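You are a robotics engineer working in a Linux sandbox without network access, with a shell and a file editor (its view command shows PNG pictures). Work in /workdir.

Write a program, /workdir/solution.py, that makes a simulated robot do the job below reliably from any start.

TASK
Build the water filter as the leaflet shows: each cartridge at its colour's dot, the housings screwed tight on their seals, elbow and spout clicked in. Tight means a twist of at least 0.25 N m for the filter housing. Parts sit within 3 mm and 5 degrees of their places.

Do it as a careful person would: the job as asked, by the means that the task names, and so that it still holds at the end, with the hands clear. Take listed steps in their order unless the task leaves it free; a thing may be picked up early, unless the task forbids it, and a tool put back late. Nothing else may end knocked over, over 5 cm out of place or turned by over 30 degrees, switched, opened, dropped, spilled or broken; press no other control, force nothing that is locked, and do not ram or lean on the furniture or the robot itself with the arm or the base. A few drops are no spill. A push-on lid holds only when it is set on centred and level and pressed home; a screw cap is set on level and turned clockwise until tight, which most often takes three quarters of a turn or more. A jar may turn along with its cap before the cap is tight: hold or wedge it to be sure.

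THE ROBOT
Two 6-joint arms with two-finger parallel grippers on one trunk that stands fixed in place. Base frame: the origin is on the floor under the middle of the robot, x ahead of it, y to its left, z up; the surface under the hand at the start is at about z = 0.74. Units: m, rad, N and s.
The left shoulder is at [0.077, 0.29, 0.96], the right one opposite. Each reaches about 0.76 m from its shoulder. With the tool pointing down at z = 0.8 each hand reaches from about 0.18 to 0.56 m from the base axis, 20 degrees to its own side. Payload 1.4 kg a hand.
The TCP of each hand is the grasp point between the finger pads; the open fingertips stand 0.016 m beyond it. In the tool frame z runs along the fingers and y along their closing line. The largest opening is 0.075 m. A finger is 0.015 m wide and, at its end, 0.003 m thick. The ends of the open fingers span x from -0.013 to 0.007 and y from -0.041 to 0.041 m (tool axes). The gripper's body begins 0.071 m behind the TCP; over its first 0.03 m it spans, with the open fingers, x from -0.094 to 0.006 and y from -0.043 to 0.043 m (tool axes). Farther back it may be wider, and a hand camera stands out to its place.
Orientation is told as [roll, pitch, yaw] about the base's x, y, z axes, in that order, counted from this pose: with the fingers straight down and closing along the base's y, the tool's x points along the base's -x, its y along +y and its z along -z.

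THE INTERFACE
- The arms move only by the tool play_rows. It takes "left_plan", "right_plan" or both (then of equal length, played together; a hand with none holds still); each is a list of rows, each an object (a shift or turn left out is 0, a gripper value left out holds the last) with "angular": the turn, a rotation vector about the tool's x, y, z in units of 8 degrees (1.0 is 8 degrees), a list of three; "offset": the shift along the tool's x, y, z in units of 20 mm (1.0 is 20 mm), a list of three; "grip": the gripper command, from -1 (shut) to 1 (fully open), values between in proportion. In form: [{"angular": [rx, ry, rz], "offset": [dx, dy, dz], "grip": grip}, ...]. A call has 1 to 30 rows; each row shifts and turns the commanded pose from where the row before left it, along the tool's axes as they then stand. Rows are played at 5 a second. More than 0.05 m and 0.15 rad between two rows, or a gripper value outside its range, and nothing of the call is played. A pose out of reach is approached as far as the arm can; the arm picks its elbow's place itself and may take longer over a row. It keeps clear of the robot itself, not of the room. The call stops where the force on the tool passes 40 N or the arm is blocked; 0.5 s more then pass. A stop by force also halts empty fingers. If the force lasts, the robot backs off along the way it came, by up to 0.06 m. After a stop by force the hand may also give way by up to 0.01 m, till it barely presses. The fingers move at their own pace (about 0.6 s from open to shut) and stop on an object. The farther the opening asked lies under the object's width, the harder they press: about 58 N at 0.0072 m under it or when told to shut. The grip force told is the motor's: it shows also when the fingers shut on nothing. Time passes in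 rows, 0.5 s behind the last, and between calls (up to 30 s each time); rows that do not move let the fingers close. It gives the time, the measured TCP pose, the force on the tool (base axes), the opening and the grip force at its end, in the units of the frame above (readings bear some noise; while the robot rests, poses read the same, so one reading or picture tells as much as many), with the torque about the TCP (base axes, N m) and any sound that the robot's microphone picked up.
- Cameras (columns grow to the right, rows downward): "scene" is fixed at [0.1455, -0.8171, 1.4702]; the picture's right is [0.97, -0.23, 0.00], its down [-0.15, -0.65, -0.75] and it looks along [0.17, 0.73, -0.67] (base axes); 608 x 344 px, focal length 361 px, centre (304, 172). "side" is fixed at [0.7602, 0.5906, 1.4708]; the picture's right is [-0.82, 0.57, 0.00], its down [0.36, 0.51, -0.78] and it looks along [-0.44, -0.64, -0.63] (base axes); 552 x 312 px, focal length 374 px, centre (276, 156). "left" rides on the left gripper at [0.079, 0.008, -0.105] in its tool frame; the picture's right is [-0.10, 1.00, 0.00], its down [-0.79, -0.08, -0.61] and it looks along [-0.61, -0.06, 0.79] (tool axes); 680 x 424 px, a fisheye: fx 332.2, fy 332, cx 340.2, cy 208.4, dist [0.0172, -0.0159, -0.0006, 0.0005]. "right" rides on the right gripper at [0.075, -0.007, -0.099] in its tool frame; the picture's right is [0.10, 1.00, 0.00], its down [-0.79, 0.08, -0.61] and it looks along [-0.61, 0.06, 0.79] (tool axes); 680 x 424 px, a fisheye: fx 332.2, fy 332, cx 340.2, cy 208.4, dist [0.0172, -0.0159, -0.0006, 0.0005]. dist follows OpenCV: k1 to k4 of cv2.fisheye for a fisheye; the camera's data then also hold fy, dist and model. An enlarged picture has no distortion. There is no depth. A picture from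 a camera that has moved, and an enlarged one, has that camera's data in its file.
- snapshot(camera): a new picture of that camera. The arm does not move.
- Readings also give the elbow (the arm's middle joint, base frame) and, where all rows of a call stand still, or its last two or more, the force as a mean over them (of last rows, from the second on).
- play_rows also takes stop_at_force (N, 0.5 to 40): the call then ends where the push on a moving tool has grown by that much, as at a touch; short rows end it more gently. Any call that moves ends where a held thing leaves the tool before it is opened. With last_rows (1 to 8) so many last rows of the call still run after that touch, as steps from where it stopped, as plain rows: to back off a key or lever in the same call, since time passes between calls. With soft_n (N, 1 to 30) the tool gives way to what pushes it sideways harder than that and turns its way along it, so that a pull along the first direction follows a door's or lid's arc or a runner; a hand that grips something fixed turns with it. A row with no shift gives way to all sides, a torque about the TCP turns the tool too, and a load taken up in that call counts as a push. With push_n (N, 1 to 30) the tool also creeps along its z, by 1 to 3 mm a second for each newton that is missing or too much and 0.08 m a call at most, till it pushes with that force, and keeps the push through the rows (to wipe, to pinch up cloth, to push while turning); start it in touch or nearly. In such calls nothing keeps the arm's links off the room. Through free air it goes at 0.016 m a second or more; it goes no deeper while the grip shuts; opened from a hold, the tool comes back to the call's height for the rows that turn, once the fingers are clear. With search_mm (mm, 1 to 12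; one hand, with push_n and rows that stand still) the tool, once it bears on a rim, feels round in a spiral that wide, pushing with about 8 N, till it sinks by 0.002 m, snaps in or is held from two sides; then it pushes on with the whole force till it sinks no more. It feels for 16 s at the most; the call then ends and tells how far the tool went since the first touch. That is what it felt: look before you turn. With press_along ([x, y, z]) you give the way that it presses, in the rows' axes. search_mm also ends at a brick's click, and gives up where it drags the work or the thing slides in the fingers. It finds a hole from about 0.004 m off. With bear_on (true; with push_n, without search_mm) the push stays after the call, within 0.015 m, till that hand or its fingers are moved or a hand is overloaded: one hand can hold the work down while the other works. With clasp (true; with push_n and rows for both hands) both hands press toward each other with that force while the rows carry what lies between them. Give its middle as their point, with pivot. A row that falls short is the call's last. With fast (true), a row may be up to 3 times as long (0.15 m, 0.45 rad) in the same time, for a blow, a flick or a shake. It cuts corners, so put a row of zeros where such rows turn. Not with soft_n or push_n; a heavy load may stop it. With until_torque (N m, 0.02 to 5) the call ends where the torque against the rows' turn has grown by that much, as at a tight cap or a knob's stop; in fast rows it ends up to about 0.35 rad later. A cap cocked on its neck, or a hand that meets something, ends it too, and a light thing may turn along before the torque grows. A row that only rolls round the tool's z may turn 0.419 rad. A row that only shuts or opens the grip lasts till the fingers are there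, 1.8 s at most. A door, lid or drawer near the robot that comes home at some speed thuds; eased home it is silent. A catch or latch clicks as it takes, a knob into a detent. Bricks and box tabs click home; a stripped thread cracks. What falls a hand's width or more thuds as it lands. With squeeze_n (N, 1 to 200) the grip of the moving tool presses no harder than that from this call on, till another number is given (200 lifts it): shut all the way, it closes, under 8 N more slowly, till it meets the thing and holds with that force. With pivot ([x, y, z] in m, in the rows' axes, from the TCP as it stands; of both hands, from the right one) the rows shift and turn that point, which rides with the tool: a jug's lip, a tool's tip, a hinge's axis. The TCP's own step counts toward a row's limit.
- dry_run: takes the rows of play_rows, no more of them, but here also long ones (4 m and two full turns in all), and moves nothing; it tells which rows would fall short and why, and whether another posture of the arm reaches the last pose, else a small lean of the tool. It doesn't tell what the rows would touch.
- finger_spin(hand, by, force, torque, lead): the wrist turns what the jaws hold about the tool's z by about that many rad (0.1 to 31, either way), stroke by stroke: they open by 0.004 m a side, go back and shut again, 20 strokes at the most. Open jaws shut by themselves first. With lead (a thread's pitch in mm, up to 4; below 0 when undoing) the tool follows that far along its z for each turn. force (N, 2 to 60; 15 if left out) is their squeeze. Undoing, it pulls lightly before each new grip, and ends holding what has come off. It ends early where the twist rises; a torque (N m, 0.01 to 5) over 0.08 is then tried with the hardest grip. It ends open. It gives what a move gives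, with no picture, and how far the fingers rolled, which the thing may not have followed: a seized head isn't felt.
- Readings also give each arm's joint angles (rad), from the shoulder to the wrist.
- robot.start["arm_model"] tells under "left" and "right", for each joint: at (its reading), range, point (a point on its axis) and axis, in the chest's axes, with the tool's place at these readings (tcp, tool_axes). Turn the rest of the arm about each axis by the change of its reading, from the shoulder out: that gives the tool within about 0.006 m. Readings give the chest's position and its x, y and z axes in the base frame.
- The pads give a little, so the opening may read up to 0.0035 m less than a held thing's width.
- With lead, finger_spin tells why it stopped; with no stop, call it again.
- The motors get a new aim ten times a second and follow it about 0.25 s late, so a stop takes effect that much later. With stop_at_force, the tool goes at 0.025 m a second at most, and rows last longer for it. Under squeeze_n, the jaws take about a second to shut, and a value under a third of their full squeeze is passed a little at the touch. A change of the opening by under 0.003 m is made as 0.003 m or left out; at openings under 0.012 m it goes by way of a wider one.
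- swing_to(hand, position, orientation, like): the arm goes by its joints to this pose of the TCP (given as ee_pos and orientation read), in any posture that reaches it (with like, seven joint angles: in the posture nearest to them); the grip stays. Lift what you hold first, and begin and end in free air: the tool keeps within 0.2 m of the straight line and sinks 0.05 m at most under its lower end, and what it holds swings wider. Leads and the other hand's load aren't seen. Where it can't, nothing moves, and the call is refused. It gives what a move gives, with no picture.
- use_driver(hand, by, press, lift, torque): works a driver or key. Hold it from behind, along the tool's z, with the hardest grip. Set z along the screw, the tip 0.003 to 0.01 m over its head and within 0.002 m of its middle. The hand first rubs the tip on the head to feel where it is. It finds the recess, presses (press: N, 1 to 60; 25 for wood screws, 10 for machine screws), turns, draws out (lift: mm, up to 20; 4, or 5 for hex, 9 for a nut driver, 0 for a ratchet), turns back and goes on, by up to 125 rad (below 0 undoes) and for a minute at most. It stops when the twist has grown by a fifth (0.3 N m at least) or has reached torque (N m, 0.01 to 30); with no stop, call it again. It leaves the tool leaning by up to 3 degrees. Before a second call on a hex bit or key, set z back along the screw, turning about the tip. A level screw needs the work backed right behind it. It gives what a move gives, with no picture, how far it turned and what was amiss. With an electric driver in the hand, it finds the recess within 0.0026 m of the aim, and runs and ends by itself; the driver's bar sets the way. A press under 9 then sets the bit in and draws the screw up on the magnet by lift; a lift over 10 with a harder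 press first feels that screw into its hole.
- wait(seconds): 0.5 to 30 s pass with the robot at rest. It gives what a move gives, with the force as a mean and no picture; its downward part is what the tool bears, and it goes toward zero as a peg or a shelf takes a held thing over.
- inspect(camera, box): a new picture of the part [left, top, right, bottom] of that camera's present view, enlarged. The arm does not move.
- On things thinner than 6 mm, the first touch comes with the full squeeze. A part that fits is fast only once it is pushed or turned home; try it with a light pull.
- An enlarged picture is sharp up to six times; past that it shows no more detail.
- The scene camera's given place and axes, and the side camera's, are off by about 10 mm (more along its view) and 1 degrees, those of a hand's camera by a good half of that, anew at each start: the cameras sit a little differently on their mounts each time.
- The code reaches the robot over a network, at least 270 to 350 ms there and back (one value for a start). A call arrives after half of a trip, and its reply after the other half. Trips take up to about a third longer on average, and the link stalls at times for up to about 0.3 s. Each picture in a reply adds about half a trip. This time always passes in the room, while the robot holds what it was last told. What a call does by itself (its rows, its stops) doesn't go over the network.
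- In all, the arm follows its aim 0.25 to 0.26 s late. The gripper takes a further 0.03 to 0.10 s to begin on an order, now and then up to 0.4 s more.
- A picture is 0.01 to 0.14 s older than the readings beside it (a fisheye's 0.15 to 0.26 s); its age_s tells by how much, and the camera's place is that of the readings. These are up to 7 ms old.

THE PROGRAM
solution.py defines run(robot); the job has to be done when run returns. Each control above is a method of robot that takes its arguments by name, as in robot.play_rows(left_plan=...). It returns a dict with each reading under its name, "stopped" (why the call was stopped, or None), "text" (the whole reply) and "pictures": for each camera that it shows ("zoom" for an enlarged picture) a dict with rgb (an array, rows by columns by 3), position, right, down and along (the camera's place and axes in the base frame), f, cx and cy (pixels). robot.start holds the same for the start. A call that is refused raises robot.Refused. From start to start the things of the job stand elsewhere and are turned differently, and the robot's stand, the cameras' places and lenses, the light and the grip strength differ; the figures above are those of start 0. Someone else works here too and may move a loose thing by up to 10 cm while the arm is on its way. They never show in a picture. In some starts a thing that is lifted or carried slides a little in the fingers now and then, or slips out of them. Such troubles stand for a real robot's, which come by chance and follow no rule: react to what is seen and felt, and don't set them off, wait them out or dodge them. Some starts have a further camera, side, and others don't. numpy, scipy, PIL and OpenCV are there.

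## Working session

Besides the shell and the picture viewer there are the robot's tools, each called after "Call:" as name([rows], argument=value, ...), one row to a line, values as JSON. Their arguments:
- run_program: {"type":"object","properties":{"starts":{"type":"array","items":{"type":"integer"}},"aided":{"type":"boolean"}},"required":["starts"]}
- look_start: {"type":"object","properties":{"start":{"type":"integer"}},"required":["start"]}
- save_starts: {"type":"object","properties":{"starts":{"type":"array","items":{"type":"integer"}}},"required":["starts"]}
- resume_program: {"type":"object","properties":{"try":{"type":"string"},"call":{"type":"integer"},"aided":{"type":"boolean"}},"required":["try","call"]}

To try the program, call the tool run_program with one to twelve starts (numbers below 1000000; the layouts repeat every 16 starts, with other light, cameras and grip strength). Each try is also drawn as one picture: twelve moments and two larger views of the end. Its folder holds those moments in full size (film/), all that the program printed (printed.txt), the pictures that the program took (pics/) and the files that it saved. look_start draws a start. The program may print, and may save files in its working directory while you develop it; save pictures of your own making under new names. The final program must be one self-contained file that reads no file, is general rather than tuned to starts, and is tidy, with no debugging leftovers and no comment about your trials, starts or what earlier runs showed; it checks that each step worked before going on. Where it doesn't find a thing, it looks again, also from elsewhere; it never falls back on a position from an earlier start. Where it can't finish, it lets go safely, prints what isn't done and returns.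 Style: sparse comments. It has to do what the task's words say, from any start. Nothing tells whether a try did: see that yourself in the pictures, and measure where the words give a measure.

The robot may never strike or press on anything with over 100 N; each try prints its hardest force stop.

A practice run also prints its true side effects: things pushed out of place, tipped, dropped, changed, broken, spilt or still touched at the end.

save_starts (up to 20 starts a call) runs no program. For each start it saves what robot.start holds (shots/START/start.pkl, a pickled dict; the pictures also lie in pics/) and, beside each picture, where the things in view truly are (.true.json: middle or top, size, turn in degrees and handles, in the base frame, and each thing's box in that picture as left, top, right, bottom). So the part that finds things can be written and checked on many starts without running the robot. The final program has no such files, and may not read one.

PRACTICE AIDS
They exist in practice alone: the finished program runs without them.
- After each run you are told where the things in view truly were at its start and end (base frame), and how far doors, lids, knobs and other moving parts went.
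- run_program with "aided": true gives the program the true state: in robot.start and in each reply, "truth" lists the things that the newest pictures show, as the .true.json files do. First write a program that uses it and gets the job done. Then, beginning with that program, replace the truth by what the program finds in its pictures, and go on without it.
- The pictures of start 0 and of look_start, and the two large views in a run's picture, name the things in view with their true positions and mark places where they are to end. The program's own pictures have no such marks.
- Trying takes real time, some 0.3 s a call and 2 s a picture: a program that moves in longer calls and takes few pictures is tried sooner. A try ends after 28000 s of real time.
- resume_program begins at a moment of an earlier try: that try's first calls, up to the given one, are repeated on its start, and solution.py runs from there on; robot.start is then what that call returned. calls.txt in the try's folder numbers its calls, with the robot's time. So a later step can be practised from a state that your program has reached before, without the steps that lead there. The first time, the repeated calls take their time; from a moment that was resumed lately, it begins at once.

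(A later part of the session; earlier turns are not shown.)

```bash
cd /workdir && cat src/d_shapes.py src/e_parts.py src/dev1.py exp9.py
```

```text
# ---------------------------------------------------------------- the parts

PLATE = np.array([0.175, 0.055, 0.03])
SEATS = np.array([[-0.092, 0.008, 0], [0, 0.008, 0], [0.092, 0.008, 0]])
PORTS = {'elbow': np.array([-0.152, 0.008, 0]), 'spout': np.array([0.152, 0.008, 0])}
BOSS_R, BOSS_TOP, PEG_R, PEG_TOP = 0.024, 0.046, 0.0068, 0.06
PORT_R, PORT_TOP, DOT_Y = 0.0109, 0.048, -0.038

# Finger: depth z, thickness, and how far it flares away from the camera.
FINGER = np.array([[0.0154, 0.0022, -0.005], [0.011, 0.0033, -0.0087], [0.003, 0.0047, -0.0173],
                   [-0.005, 0.0061, -0.024], [-0.013, 0.0077, -0.0302], [-0.027, 0.0136, -0.0412],
                   [-0.042, 0.0199, -0.06], [-0.056, 0.026, -0.097], [-0.071, 0.027, -0.097]])
FINGER_FRONT = 0.006


def finger_outline(eye, width):
    o = Outline(eye)
    z = np.linspace(0.0135, -0.04, 30)
    at = lambda z, col: np.interp(-z, -FINGER[:, 0], FINGER[:, col])
    for s in (1, -1):
        front = np.stack([0 * z + FINGER_FRONT, s * (width / 2 + at(z, 1)), z], 1)
        far = np.stack([at(z, 2), s * (width / 2 + 0.035 * (0.016 - z)), z], 1)[:24]
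        o.add(front, unit(np.gradient(front, axis=0)), s * EY, DARK)
        o.add(far, unit(np.gradient(far, axis=0)), -s * EY, DARK)
        o.add([[0.005, s * (width / 2 + t), FINGER[0, 0]] for t in np.linspace(0.0006, 0.0016, 4)], EY, EZ, DARK)
    return o.table()


def block(view, X, corners, grow=3):
    """Notes that the hull of these points hides what lies behind it."""
    p = apply(X, corners)
    if p[:, 2].min() < 0.005:
        return
    mask = np.zeros((view.h, view.w), np.uint8)
    hull = cv2.convexHull(np.clip(view.pixel(p), -3000, 3000).astype(np.int32))
    cv2.fillConvexPoly(mask, hull, 1)
    cv2.polylines(mask, [hull], True, 1, int(2 * grow * view.zoom) + 1)
    depth = lengths(p).mean() - 0.012
    view.blocked[mask > 0] = np.minimum(view.blocked[mask > 0], depth)


def block_gripper(view, X, width):
    for s in (1, -1):
        for pair in zip(FINGER[:-1], FINGER[1:]):
            block(view, X, [[x, s * (width / 2 + y), z] for z, t, far in pair
                            for x in (FINGER_FRONT, far) for y in (0, t)])
    for y in np.arange(-0.06, 0.06, 0.02):
        block(view, X, [[x, y + d, z] for x in (0.008, -0.09) for d in (0, 0.02) for z in (-0.056, -0.095)])


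def block_balls(view, places, radii):
    corners = np.stack(grid(*[[-0.6, 0.6]] * 3), 1)
    for place, r in zip(places, radii):
        block(view, inv(view.T), place + r * np.vstack([corners, np.eye(3), -np.eye(3)]))


def block_trunk(view):
    for y in np.arange(-0.45, 0.45, 0.05):
        block(view, inv(view.T), np.stack(grid([0.08, 0.168], [y, y + 0.05], [0.798, 0.866]), 1))


def plate_edges(o):
    half, bevel = PLATE * [1, 1, 0.5], 0.005
    middle = EZ * half[2]
    for a, n in ((0, 40), (1, 14)):
        b, axis = 1 - a, np.eye(3)[a]
        for sb in (1, -1):
            for sz in (1, -1):
                p = np.zeros((n, 3))
                p[:, a] = np.linspace(-1, 1, n) * (half[a] - 0.012)
                p[:, b], p[:, 2] = sb * (half[b] - bevel), sz * (half[2] - bevel)
                e = (o.eye - middle - p[0]) * (1 - axis)
                k = min(bevel / norm(e), 1.0)
                outs = [k * unit(e) + s * np.sqrt(1 - k * k) * np.cross(axis, unit(e)) for s in (1, -1)]
                out = max(outs, key=lambda v: min(v[b] * sb, v[2] * sz))
                o.add(p + middle + bevel * out, axis, out, LIGHT, min(out[b] * sb, out[2] * sz) >= 0)


def base_outline(eye):
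    o, top = Outline(eye), PLATE[2]
    plate_edges(o)
    for seat in SEATS:
        o.circle([seat[0], DOT_Y, top], 0.0089, DARK, 16)
        o.lathe(seat, [(BOSS_R, top), (BOSS_R, 0.0428), (0.0224, BOSS_TOP)], DARK, 36, [2])
        o.flanks(seat + EZ * top, seat + EZ * 0.043, BOSS_R - 0.0002, DARK, 3)
        o.solid(seat + EZ * top, seat + EZ * 0.045, 0.0215)
        o.lathe(seat, [(PEG_R, BOSS_TOP), (PEG_R, 0.058), (0.0051, PEG_TOP)], ANY, 10)
        o.flanks(seat + EZ * BOSS_TOP, seat + EZ * 0.058, PEG_R, ANY, 3)
        o.solid(seat + EZ * top, seat + EZ * 0.059, 0.0058)
    for name, tint in (('elbow', BLUE), ('spout', ANY)):
        port = PORTS[name]
        o.lathe(port, [(PORT_R, top), (PORT_R, PORT_TOP)], tint, 24)
        o.flanks(port + EZ * top, port + EZ * PORT_TOP, PORT_R, tint, 5)
        o.circle(port + EZ * PORT_TOP, 0.0066, ANY, 10)
        o.solid(port + EZ * top, port + EZ * (PORT_TOP - 0.001), PORT_R - 0.0007)
    return o.table()


# ---------------------------------------------------------------- the things

def upright(z=0.0):
    return shift([0, 0, TABLE + z])


def lying(middle, height, side=1, slope=0.0):
    """On its side, with this point of it over the origin."""
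    return upright(height) @ spin(side * np.pi / 2, EX) @ spin(slope, EX) @ shift(-np.asarray(middle, float))


def both(axis):
    return [axis, -axis]


def about(axis, first):
    return turned(first, axis, np.radians(np.arange(0, 360, 30)))


def pinches(points, closings, along, angles, depths, width, cost=0.0):
    """Holds that close along these axes: rows of the tool's pose in the part's frame, the width, and a cost.

    At angle 0 the fingers point against along; depth is how far beyond the TCP the point lies.
    """
    points, closings, along = np.atleast_2d(points), np.atleast_2d(closings), np.asarray(along, float)
    i, k, angle, depth = grid(np.arange(len(closings)), np.arange(len(points)), np.radians(angles), depths)
    poses = frame(-along, np.cross(closings[i], -along), points[k]) @ spin(angle, EY) @ shift(0.001 * EX - depth[:, None] * EZ)
    return np.c_[poses.reshape(-1, 16), np.full(len(k), width), cost + 3000 * depth ** 2]


class Holds:
    def __init__(self, *rows):
        self.rows = np.vstack(rows)
        self.poses, self.width, self.cost = self.rows[:, :16].reshape(-1, 4, 4), self.rows[:, 16], self.rows[:, 17]

    def moved(self, T):
        return Holds(np.c_[(T @ self.poses).reshape(-1, 16), self.rows[:, 16:]])

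    def costing(self, cost):
        return Holds(np.c_[self.rows[:, :17], cost])

    def clear_of(self, solids):
        """Those in which the shut fingers touch nothing else of the part, and from which they get clear of it."""
        places, radii = hand_balls(0.03)
        free = np.min([solid.distance(apply(backed(self.poses), places)) - radii for solid in solids], (0, 2)) > 0.01
        for z, side in zip(*grid(np.linspace(0.0165, -0.07, 30), [0.5, -0.5])):
            far = np.interp(-z, -FINGER[:, 0], FINGER[:, 2]) - 0.0015
            pad = apply(self.poses, np.linspace([far, 0, z], [FINGER_FRONT + 0.0015, 0, z], 12))
            pad += side * (self.width[:, None, None] + 0.002) * self.poses[:, None, :3, 1]
            free &= np.min([solid.distance(pad) for solid in solids], (0, 2)) > 0
        return Holds(self.rows[free])

    def far_from(self, solids, room):
        """Those in which the open hand keeps this far from these solids, also on its way back."""
        places, radii = hand_balls(0.03)
        places = np.concatenate([apply(backed(self.poses, d), places) for d in np.linspace(0, BACK, 5)], 1)
        return Holds(self.rows[np.min([solid.distance(places) - np.tile(radii, 5) for solid in solids], (0, 2)) > room])


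class Thing:
    """Something in the room: T is its pose, or None while it isn't known.

    rests: the poses in which it can lie at the origin, each with how far it may be turned either way.
    sure: the share of its outline that shows it to be there; guesses: how many places are tried for it.
    mounted: it stands on its seat; fast: it is screwed or clicked to the base.
    """
    solids, rests, colour, reach, sure, guesses = [], [], None, 0.03, 0.6, 14
    T, mounted, fast = None, False, False

    def __init__(self, name):
        self.name = name

    @property
    def middle(self):
        return apply(inv(self.rests[0][0]), [0, 0, self.rests[0][0][2, 3]])


class Leaflet(Thing):
    SLOPE, WIDE, LONG = 0.63, 0.21, 0.327
    CARD = spin(SLOPE, EY)
    solids = [box([0, -WIDE, 0], [0.004, WIDE, LONG]).moved(CARD), box([0.03, -WIDE, 0], [0.3, WIDE, 0.03])]
    rests, reach = [(upright(), 0.7)], 0.21

    def outline(self, eye):
        o, t = Outline(eye), np.linspace(0.02, 0.98, 40)[:, None]
        up = self.CARD[:3, 2]
        o.add(EY * self.WIDE * (2 * t - 1), EY, -up, LIGHT)
        for side in (1, -1):
            o.add(side * self.WIDE * EY + up * self.LONG * t[:24], up, side * EY, ANY)
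        return o.table()


class Rest(Thing):
    HIGH = 0.009
    coloured = [box([-0.125, y, 0], [0.125, y + 0.009, 0.009]) for y in (-0.019, 0.01)]
    solids = coloured + [box([x, -0.01, 0], [x + 0.012, 0.01, 0.012]) for x in (-0.125, 0.113)]
    rests, reach, colour = [(upright(), np.pi / 2)], 0.13, 'wood'

    def outline(self, eye):
        o = Outline(eye)
        for y, side in ((0.019, 1), (0.01, -1), (-0.01, 1), (-0.019, -1)):
            z = 0.001 if side * (eye[1] - y) > 0 else 0.0085
            o.add([[x, y, z] for x in np.linspace(-0.11, 0.11, 16)], EX, side * EY, WOOD)
            for end in (1, -1):
                z = 0.001 if end * eye[0] > 0.125 else 0.0085
                o.add([[0.125 * end, y - side * d, z] for d in (0.002, 0.004)], EY, end * EX, WOOD)
        return o.table()


class Part(Thing):
    """A thing to fit: its z axis points up, from its lower end, once it is in its seat (a pose on the base).

    It comes down from rise above the seat and is let go at hover above it, with this lean.
    """
    round, squeeze, play, room, berth, foot, push = True, 40, 0.016, 0.0005, 0.005, 0.008, 0
    seat, rise, hover, lean, done = None, 0.03, 0.0, np.eye(4), False
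    give = [0.0003, 0.0003, 0.002, 0.02, 0.02, 0.1]

    def standings(self, views, seat):
        """The poses that it may have on its seat; it differs from one of them by about give."""
        return [seat]

    def spots(self, T):
        """A few points of it at this pose."""
        return apply(T, self.balls[::len(self.balls) // 8 + 1, :3])

    def balls_from(self, grasp):
        return np.hstack([apply(inv(grasp), self.balls[:, :3]), self.balls[:, 3:]])


def ball_ring(z, radius, r, n):
    a = np.arange(n) * 2 * np.pi / n
    return np.stack(np.broadcast_arrays((radius - r) * np.cos(a), (radius - r) * np.sin(a), z, r), 1)


def ball_row(a, b, r):
    places = np.linspace(a, b, int(norm(np.subtract(b, a)) / (1.3 * r)) + 2)
    return np.hstack([places, np.full((len(places), 1), r)])


class Seal(Part):
    OUTER, INNER, HIGH = 0.0285, 0.0245, 0.004
    balls = ball_ring(HIGH / 2, OUTER, 0.002, 16)
    solids = [rod(a[:3], b[:3], 0.002) for a, b in zip(balls, np.roll(balls, 1, 0))]
    rests, colour, coloured = [(upright(Rest.HIGH), 0), (upright(), 0)], 'red', solids
    holds = Holds(pinches([0.0265, 0, 0.002], both(EX), EZ, range(-50, 30, 5), [0.0105, 0.012], 0.004))
    squeeze, play, berth, rise, hover, foot = 15, 0.013, 0.003, 0.035, 0.025, 0.02
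    HELD = np.array([0.0265, 0, 0.002])
    lean = shift(HELD) @ spin(-0.29, EY) @ shift(-HELD)
    give = [0.001, 0.001, 0.003, 0.08, 0.08, 1e-6]

    def standings(self, views, seat):
        return [seat, red_ring(views, raised(seat, 0.008), ball_ring(self.HIGH / 2, self.HELD[0], 0, 24)[:, :3])]

    def outline(self, eye):
        o = Outline(eye)
        o.rim(EZ * (self.HIGH - 0.0003), self.OUTER, EZ, RED, 40)
        o.rim(EZ * 0.0003, self.OUTER, -EZ, RED, 40)
        for z, side in zip((self.HIGH - 0.0003, 0.0003), ('near', 'far') if eye[2] > 0 else ('far', 'near')):
            o.circle(EZ * z, self.INNER, RED, 40, EZ, side, hole=True)
        return o.table()


class Cartridge(Part):
    RADIUS, LONG = 0.0189, 0.098
    solids = [rod(0 * EZ, LONG * EZ, RADIUS)]
    balls = np.vstack([ball_row(EZ * RADIUS, EZ * (LONG - RADIUS), RADIUS), ball_ring(0.006, RADIUS, 0.006, 6),
                       ball_ring(LONG - 0.006, RADIUS, 0.006, 6)])
    rests, reach = [(upright(), 0), (lying(EZ * LONG / 2, RADIUS), np.pi / 2)], 0.055
    holds = Holds(*(pinches(EZ * z, EX, EZ, range(-180, 180, 10), [0.0, 0.006], 2 * 0.0189, cost)
                    for z, cost in ((0.078, 0), (0.086, 0.1), (0.06, 0.2), (0.035, 0.5), (0.018, 0.5))))
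    foot, shade, give = RADIUS, None, [0.0015, 0.0015, 0.002, 0.015, 0.015, 1e-6]

    def standings(self, views, seat):
        return [seat, raised(seat, PEG_TOP - BOSS_TOP)]

    def outline(self, eye):
        o, tint = Outline(eye), GREEN if self.shade == 'green' else ANY
        o.flanks(0 * EZ, EZ * self.LONG, self.RADIUS, tint, 16)
        for z, axis in ((0, -EZ), (self.LONG, EZ)):
            o.rim(EZ * z, self.RADIUS, axis, tint, 28, ANY)
            if unit(eye - EZ * z) @ axis > 0.3:
                o.circle(EZ * z, 0.0087, ANY, 14)
        return o.table()


class Housing(Part):
    COLLAR, COLLAR_TOP, RADIUS, LONG = 0.0292, 0.02, 0.028, 0.117
    solids = [rod(EZ * COLLAR_TOP, EZ * LONG, RADIUS), rod(0 * EZ, EZ * COLLAR_TOP, COLLAR)]
    balls = np.vstack([ball_row(EZ * COLLAR, EZ * (LONG - RADIUS), RADIUS), ball_ring(0.008, COLLAR, 0.008, 8),
                       ball_ring(LONG - 0.009, RADIUS, 0.009, 8)])
    rests = [(lying(EZ * LONG / 2, 0.0287, 1, 0.012), np.pi / 2), (lying(EZ * LONG / 2, 0.0287, -1, -0.012), np.pi / 2),
             (upright(), 0), (upright(LONG) @ spin(np.pi, EX), 0)]
    colour, coloured, reach, guesses = 'clear', solids[:1], 0.07, 70
    holds = Holds(*(pinches(EZ * z, EX, EZ, range(-180, 180, 10), [0.0, 0.007], 2 * 0.028, cost)
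                    for z, cost in ((0.095, 0), (0.075, 0.1), (0.055, 0.3), (0.035, 0.5))))
    rise, hover, foot, wound = 0.12, 0.0055, COLLAR, 0.0
    give = [0.0007, 0.0007, 0.002, 0.02, 0.02, 1e-6]

    def standings(self, views, seat):
        return [seat, raised(seat, self.hover)]

    def outline(self, eye):
        o, top = Outline(eye), EZ * self.COLLAR_TOP
        o.rim(0 * EZ, self.COLLAR, -EZ, ANY, 36, ANY)
        o.rim(top, self.COLLAR, EZ, LIGHT, 36, ANY)
        o.flanks(0 * EZ, top, self.COLLAR, ANY, 4)
        o.solid(EZ * 0.001, top, self.COLLAR - 0.002)
        if unit(eye - top)[2] > 0.2:
            o.circle(top, 0.0247, ANY, 20)
        o.faint = True
        o.flanks(top, EZ * 0.112, self.RADIUS, ANY, 18)
        if unit(eye - EZ * self.LONG)[2] > 0.55:
            o.rim(EZ * 0.112, self.RADIUS, EZ, ANY, 28)
        else:
            o.rim(EZ * self.LONG, 0.0248, EZ, ANY, 28)
        return o.table()


STEM_R, STEM_LONG = 0.005, 0.018


class Plug(Part):
    """A part whose stem clicks into a port."""
    round, push = False, 10

    def standings(self, views, seat):
        return [raised(seat, 0.004), *(seat @ spin([0, -0.2, 0.2, -0.4, 0.4]))]


class Elbow(Plug):
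    RADIUS, LONG, BRANCH, OUTLET = 0.008, 0.046, 0.037, 0.022
    solids = [rod(EZ * STEM_LONG, EZ * LONG, RADIUS), rod(0 * EZ, EZ * STEM_LONG, STEM_R),
              rod(EZ * BRANCH, [OUTLET + 0.002, 0, BRANCH], RADIUS)]
    balls = np.vstack([ball_row(EZ * STEM_R, EZ * STEM_LONG, STEM_R), ball_row(EZ * 0.025, EZ * 0.039, RADIUS),
                       ball_row([0.008, 0, BRANCH], [0.017, 0, BRANCH], RADIUS)])
    rests = [(lying([0.008, 0, 0.023], 0.008, side), np.pi) for side in (1, -1)]
    colour, coloured = 'blue', solids
    AROUND, DEPTHS = range(-180, 180, 10), [0.003, 0.007, 0.01, 0.0125]
    holds = Holds(
        pinches([[0, 0, 0.036], [0.008, 0, 0.037]], both(EY), EZ, AROUND, DEPTHS, 0.016),
        pinches([0.008, 0, 0.037], both(EX), EZ, AROUND, DEPTHS, 0.032, 0.1),
        pinches(EZ * 0.024, about(EZ, EX), EZ, AROUND, DEPTHS, 0.016, 0.3),
        pinches([0.016, 0, 0.037], about(EX, EY), EX, AROUND, DEPTHS, 0.016, 0.5),
        pinches(EZ * 0.007, about(EZ, EX), EZ, AROUND, DEPTHS, 0.01, 0.4),
        pinches(EZ * LONG / 2, both(EZ), EX, AROUND, DEPTHS, LONG, 0.3)).clear_of(solids)
    play, berth, seat = 0.012, 0.003, shift(PORTS['elbow'] + EZ * PLATE[2]) @ spin(np.pi)

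    def outline(self, eye):
        o, fork, r = Outline(eye), EZ * self.BRANCH, self.RADIUS
        for a, b, radius, n in ((EZ * 0.0015, EZ * STEM_LONG, STEM_R, 8), (EZ * STEM_LONG, EZ * 0.045, r, 10),
                                (fork + EX * 0.003, fork + EX * self.OUTLET, r, 8)):
            o.flanks(a, b, radius, BLUE, n)
            o.solid(a, b, radius - 0.0003)
        o.solid(fork, fork + EX * (self.OUTLET + 0.002), 0.006)
        o.rim(0 * EZ, 0.0038, -EZ, BLUE, 12)
        o.rim(EZ * STEM_LONG, r, -EZ, BLUE, 16)
        o.rim(EZ * self.LONG, 0.006, EZ, BLUE, 14)
        o.rim(fork + EX * self.OUTLET, r, EX, BLUE, 16)
        return o.table()


class Spout(Plug):
    TUBE, COLLAR, BEND, STRAIGHT = 0.006, 0.0075, 0.042, 0.141
    ARC = EX * BEND + EZ * STRAIGHT + turned(-EX * BEND, EY, np.linspace(0, np.pi, 25)[:, None].ravel())
    NOZZLE = EX * 2 * BEND + EZ * np.array([[0.12], [0.131]])
    PIECES = [(EZ * 0.03, EZ * STRAIGHT, TUBE), (EZ * 0.001, EZ * STEM_LONG, STEM_R), (EZ * STEM_LONG, EZ * 0.03, COLLAR),
              (NOZZLE[0], NOZZLE[1], COLLAR), (NOZZLE[1], ARC[-1], TUBE), *zip(ARC[:-1:4], ARC[4::4], [TUBE] * 6)]
    solids = [rod(*piece) for piece in PIECES]
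    balls = np.vstack([ball_row(EZ * STEM_R, EZ * STEM_LONG, STEM_R), ball_row(EZ * 0.025, EZ * STRAIGHT, COLLAR),
                       np.c_[ARC[2::2], [TUBE] * 12], np.c_[NOZZLE + EZ * 0.004, [COLLAR] * 2]])
    rests = [(lying([0.042, 0, 0.095], 0.007, side, 0.01 * side), np.pi) for side in (1, -1)]
    reach, sure, guesses = 0.11, 0.52, 4
    holds = Holds(*(pinches(EZ * z, about(EZ, EX), EZ, range(-150, 160, 10), [0.004, 0.0105], 0.012, cost)
                    for z, cost in ((0.045, 0), (0.07, 0.1), (0.1, 0.3), (0.13, 0.5))))
    holds = holds.clear_of(solids).far_from(solids[3:5] + solids[7:], 0.008)
    berth, seat = 0.012, shift(PORTS['spout'] + EZ * PLATE[2])

    def outline(self, eye):
        o = Outline(eye)
        for z in (STEM_LONG, 0.03):
            o.circle(EZ * z, self.COLLAR, ANY, 12, side='near')
        o.faint = True
        for (a, b, r), n in zip(self.PIECES, (24, 8, 4, 3, 2)):
            o.flanks(a, b, r, ANY, n)
            o.solid(a, b, r - 0.0005)
        for a, b in zip(self.ARC[:-1], self.ARC[1:]):
            o.flanks(a, b, self.TUBE, ANY, 1)
        o.rim(0 * EZ, 0.004, -EZ, ANY, 12)
        o.rim(self.NOZZLE[0], self.COLLAR, -EZ, ANY, 12)
        return o.table()


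class Base(Thing):
    solids = ([box(-PLATE * [1, 1, 0], PLATE)] + [rod(p, p + EZ * PORT_TOP, PORT_R) for p in PORTS.values()]
              + [rod(p, p + EZ * z, r) for p in SEATS for z, r in ((BOSS_TOP, BOSS_R), (PEG_TOP, PEG_R))])
    rests, reach = [(upright(), np.pi / 2)], 0.185

    def outline(self, eye):
        return base_outline(eye)
import pickle, time, base64, zlib, traceback
np.set_printoptions(precision=4, suppress=True, linewidth=200)
LOG=[]; NOTE=open('note.txt','w') if 'NOFILE' not in globals() else None; NCALL=[0]
def note(*a):
    print(f'[{NCALL[0]}]',*a,file=NOTE,flush=True)
def packview(v):
    d={k:x for k,x in v.__dict__.items() if k not in ('soft','blocked','cache','arm')}
    d['arm']=v.arm.name; d['rgb']=cv2.imencode('.png',v.rgb)[1]
    return d
def drawfit(fit,name):
    out={}
    for view,place,rows,uv,n in fit.outlines():
        im=out.setdefault(id(view),view.rgb[:,:,::-1].copy())
        if len(rows):
            d,g=best_edges(*edge_peaks(view,uv,n,rows,2*view.zoom**.5),0,2*view.zoom**.5)
            for p,dd,gg in zip(uv,d,g):
                cv2.circle(im,tuple(int(round(a*4)) for a in p),5,(0,255,0) if abs(dd)<1.2 and gg>0.25 else (0,0,255),-1,cv2.LINE_AA,2)
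    ims=list(out.values()); h=max(i.shape[0] for i in ims)
    cv2.imwrite(f'f{NCALL[0]:03d}_{name}.jpg',np.hstack([cv2.copyMakeBorder(i,0,h-i.shape[0],0,0,0) for i in ims]))
class Spy:
    def __init__(s,robot): s.r=robot; s.start=robot.start; s.Refused=robot.Refused; s.job=None; s.truth=None
    def __getattr__(s,name):
        def f(**k):
            NCALL[0]+=1
            r=getattr(s.r,name)(**k)
            if r.get('truth'): s.truth=r['truth']
            LOG.append(dict(n=NCALL[0],wall=time.time(),cpu=time.process_time(),name=name,k={a:(len(b) if a.endswith('plan') else b) for a,b in k.items()},r={a:b for a,b in r.items() if a not in('pictures',)}))
            if r.get('stopped'): note('STOPPED',r['stopped'])
            for line in r.get('text','').splitlines():
                if any(w in line.lower() for w in ('click','sound','thud','heard','crack','microphone')): note('SOUND',line,[a for a in r if 'left' not in a and 'right' not in a])
            return r
        return f
def plain(o,job,top=False):
    if not top:
        if any(o is a for a in job.arms): return ('@arm',o.name)
        if any(o is t for t in job.things): return ('@thing',[o is t for t in job.things].index(True))
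    if isinstance(o,(list,tuple)): return ('@seq',type(o).__name__,[plain(x,job) for x in o])
    if isinstance(o,dict): return ('@dict',[(plain(k,job),plain(v,job)) for k,v in o.items()])
    if type(o).__name__ in globals() and hasattr(o,'__dict__'):
        d={k:v for k,v in o.__dict__.items() if k not in('robot','fit','cache','soft','blocked','rgb','views') and not callable(v)}
        return ('@obj',type(o).__name__,{k:plain(v,job) for k,v in d.items()})
    return o
def revive(o,job):
    if isinstance(o,tuple):
        if o[0]=='@arm': return job.arms[HANDS.index(o[1])]
        if o[0]=='@thing': return job.things[o[1]]
        if o[0]=='@seq': return (list if o[1]=='list' else tuple)(revive(x,job) for x in o[2])
        if o[0]=='@dict': return {revive(k,job):revive(v,job) for k,v in o[1]}
        if o[0]=='@obj':
            x=globals()[o[1]].__new__(globals()[o[1]]); x.__dict__.update({k:revive(v,job) for k,v in o[2].items()})
            if o[1]=='View': x.blocked=np.full((x.h,x.w),9.,np.float32)
            return x
    return o
def save(job):
    S=dict(n=NCALL[0],job=plain(job,job,True),arms=[plain(a,job,True) for a in job.arms],things=[plain(t,job,True) for t in job.things])
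    open(f'ck{NCALL[0]:04d}.pkl','wb').write(zlib.compress(pickle.dumps(S))); note('CHECKPOINT')
def load(cls,robot,data):
    S=pickle.loads(zlib.decompress(data)); job=cls.__new__(cls); NCALL[0]=S['n']
    job.arms=[Arm.__new__(Arm) for _ in HANDS]; job.things=[globals()[t[1]].__new__(globals()[t[1]]) for t in S['things']]
    for x,o in zip(job.arms+job.things,S['arms']+S['things']): x.__dict__.update({k:revive(v,job) for k,v in o[2].items()})
    for a in job.arms: a.__dict__.setdefault('trim',np.zeros(6))
    for t in job.things: t.__dict__.setdefault('mounted',False)
    job.__dict__.update({k:revive(v,job) for k,v in S['job'][2].items() if k not in('arms','things')}); job.robot=robot
    return job
def begin(cls,robot):
    robot=Spy(robot)
    job=load(cls,robot,base64.b64decode(STATE)) if 'STATE' in globals() else cls(robot)
    play=job.play
    def played(arm,aims,*a,**k):
        try: return play(arm,aims,*a,**k)
        finally: LOG[-1].update(arm=arm.name,aim=np.array(aims)[-1],reading=arm.reading.copy(),T=arm.T,J=arm.motors.jacobian(arm.reading,arm.motors.fk(arm.reading)[:3,3]))
    job.play=played
    return job
def true_of(job,name,cam='scene'):
    """true things by name, in the true base's frame (mm), with yaw"""
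    r=job.call('snapshot',camera=cam); th=r.get('truth') or []
    b=[t for t in th if 'base' in t['name']]
    if b: job.trueB=pose(rot(EZ*np.radians(b[0]['yaw'])),b[0]['centre'][:2]+[.74])
    return [(t['name'][:14],(apply(inv(job.trueB),t['centre'])*1000).round(1).tolist(),t.get('yaw'),t.get('size')) for t in th if name in t['name']]
def finish():
    pickle.dump(LOG,open('log.pkl','wb'))
SHOTS=[]
def shot(c,at,flush=False,size=.045):
    ims=[c.look(a,at,size).rgb[:,:,::-1] for a in c.arms]; SHOTS.append(cv2.resize(np.vstack(ims),(300,600),interpolation=cv2.INTER_AREA))
    if flush: cv2.imwrite(f's{NCALL[0]:03d}.jpg',np.hstack(SHOTS)); SHOTS.clear()
def run(robot):
    c=begin(Job,robot)
    persist=c.persist
    c.persist=lambda step,*parts: None if (parts[0].done if parts else c.dots is not None) else persist(step,*parts)
    try:
        c.build()
    except Exception:
        note(traceback.format_exc()); print('EXC'); save(c)
    try: c.stand_back()
    except Exception: note(traceback.format_exc()); print('EXC2')
    finish()
```

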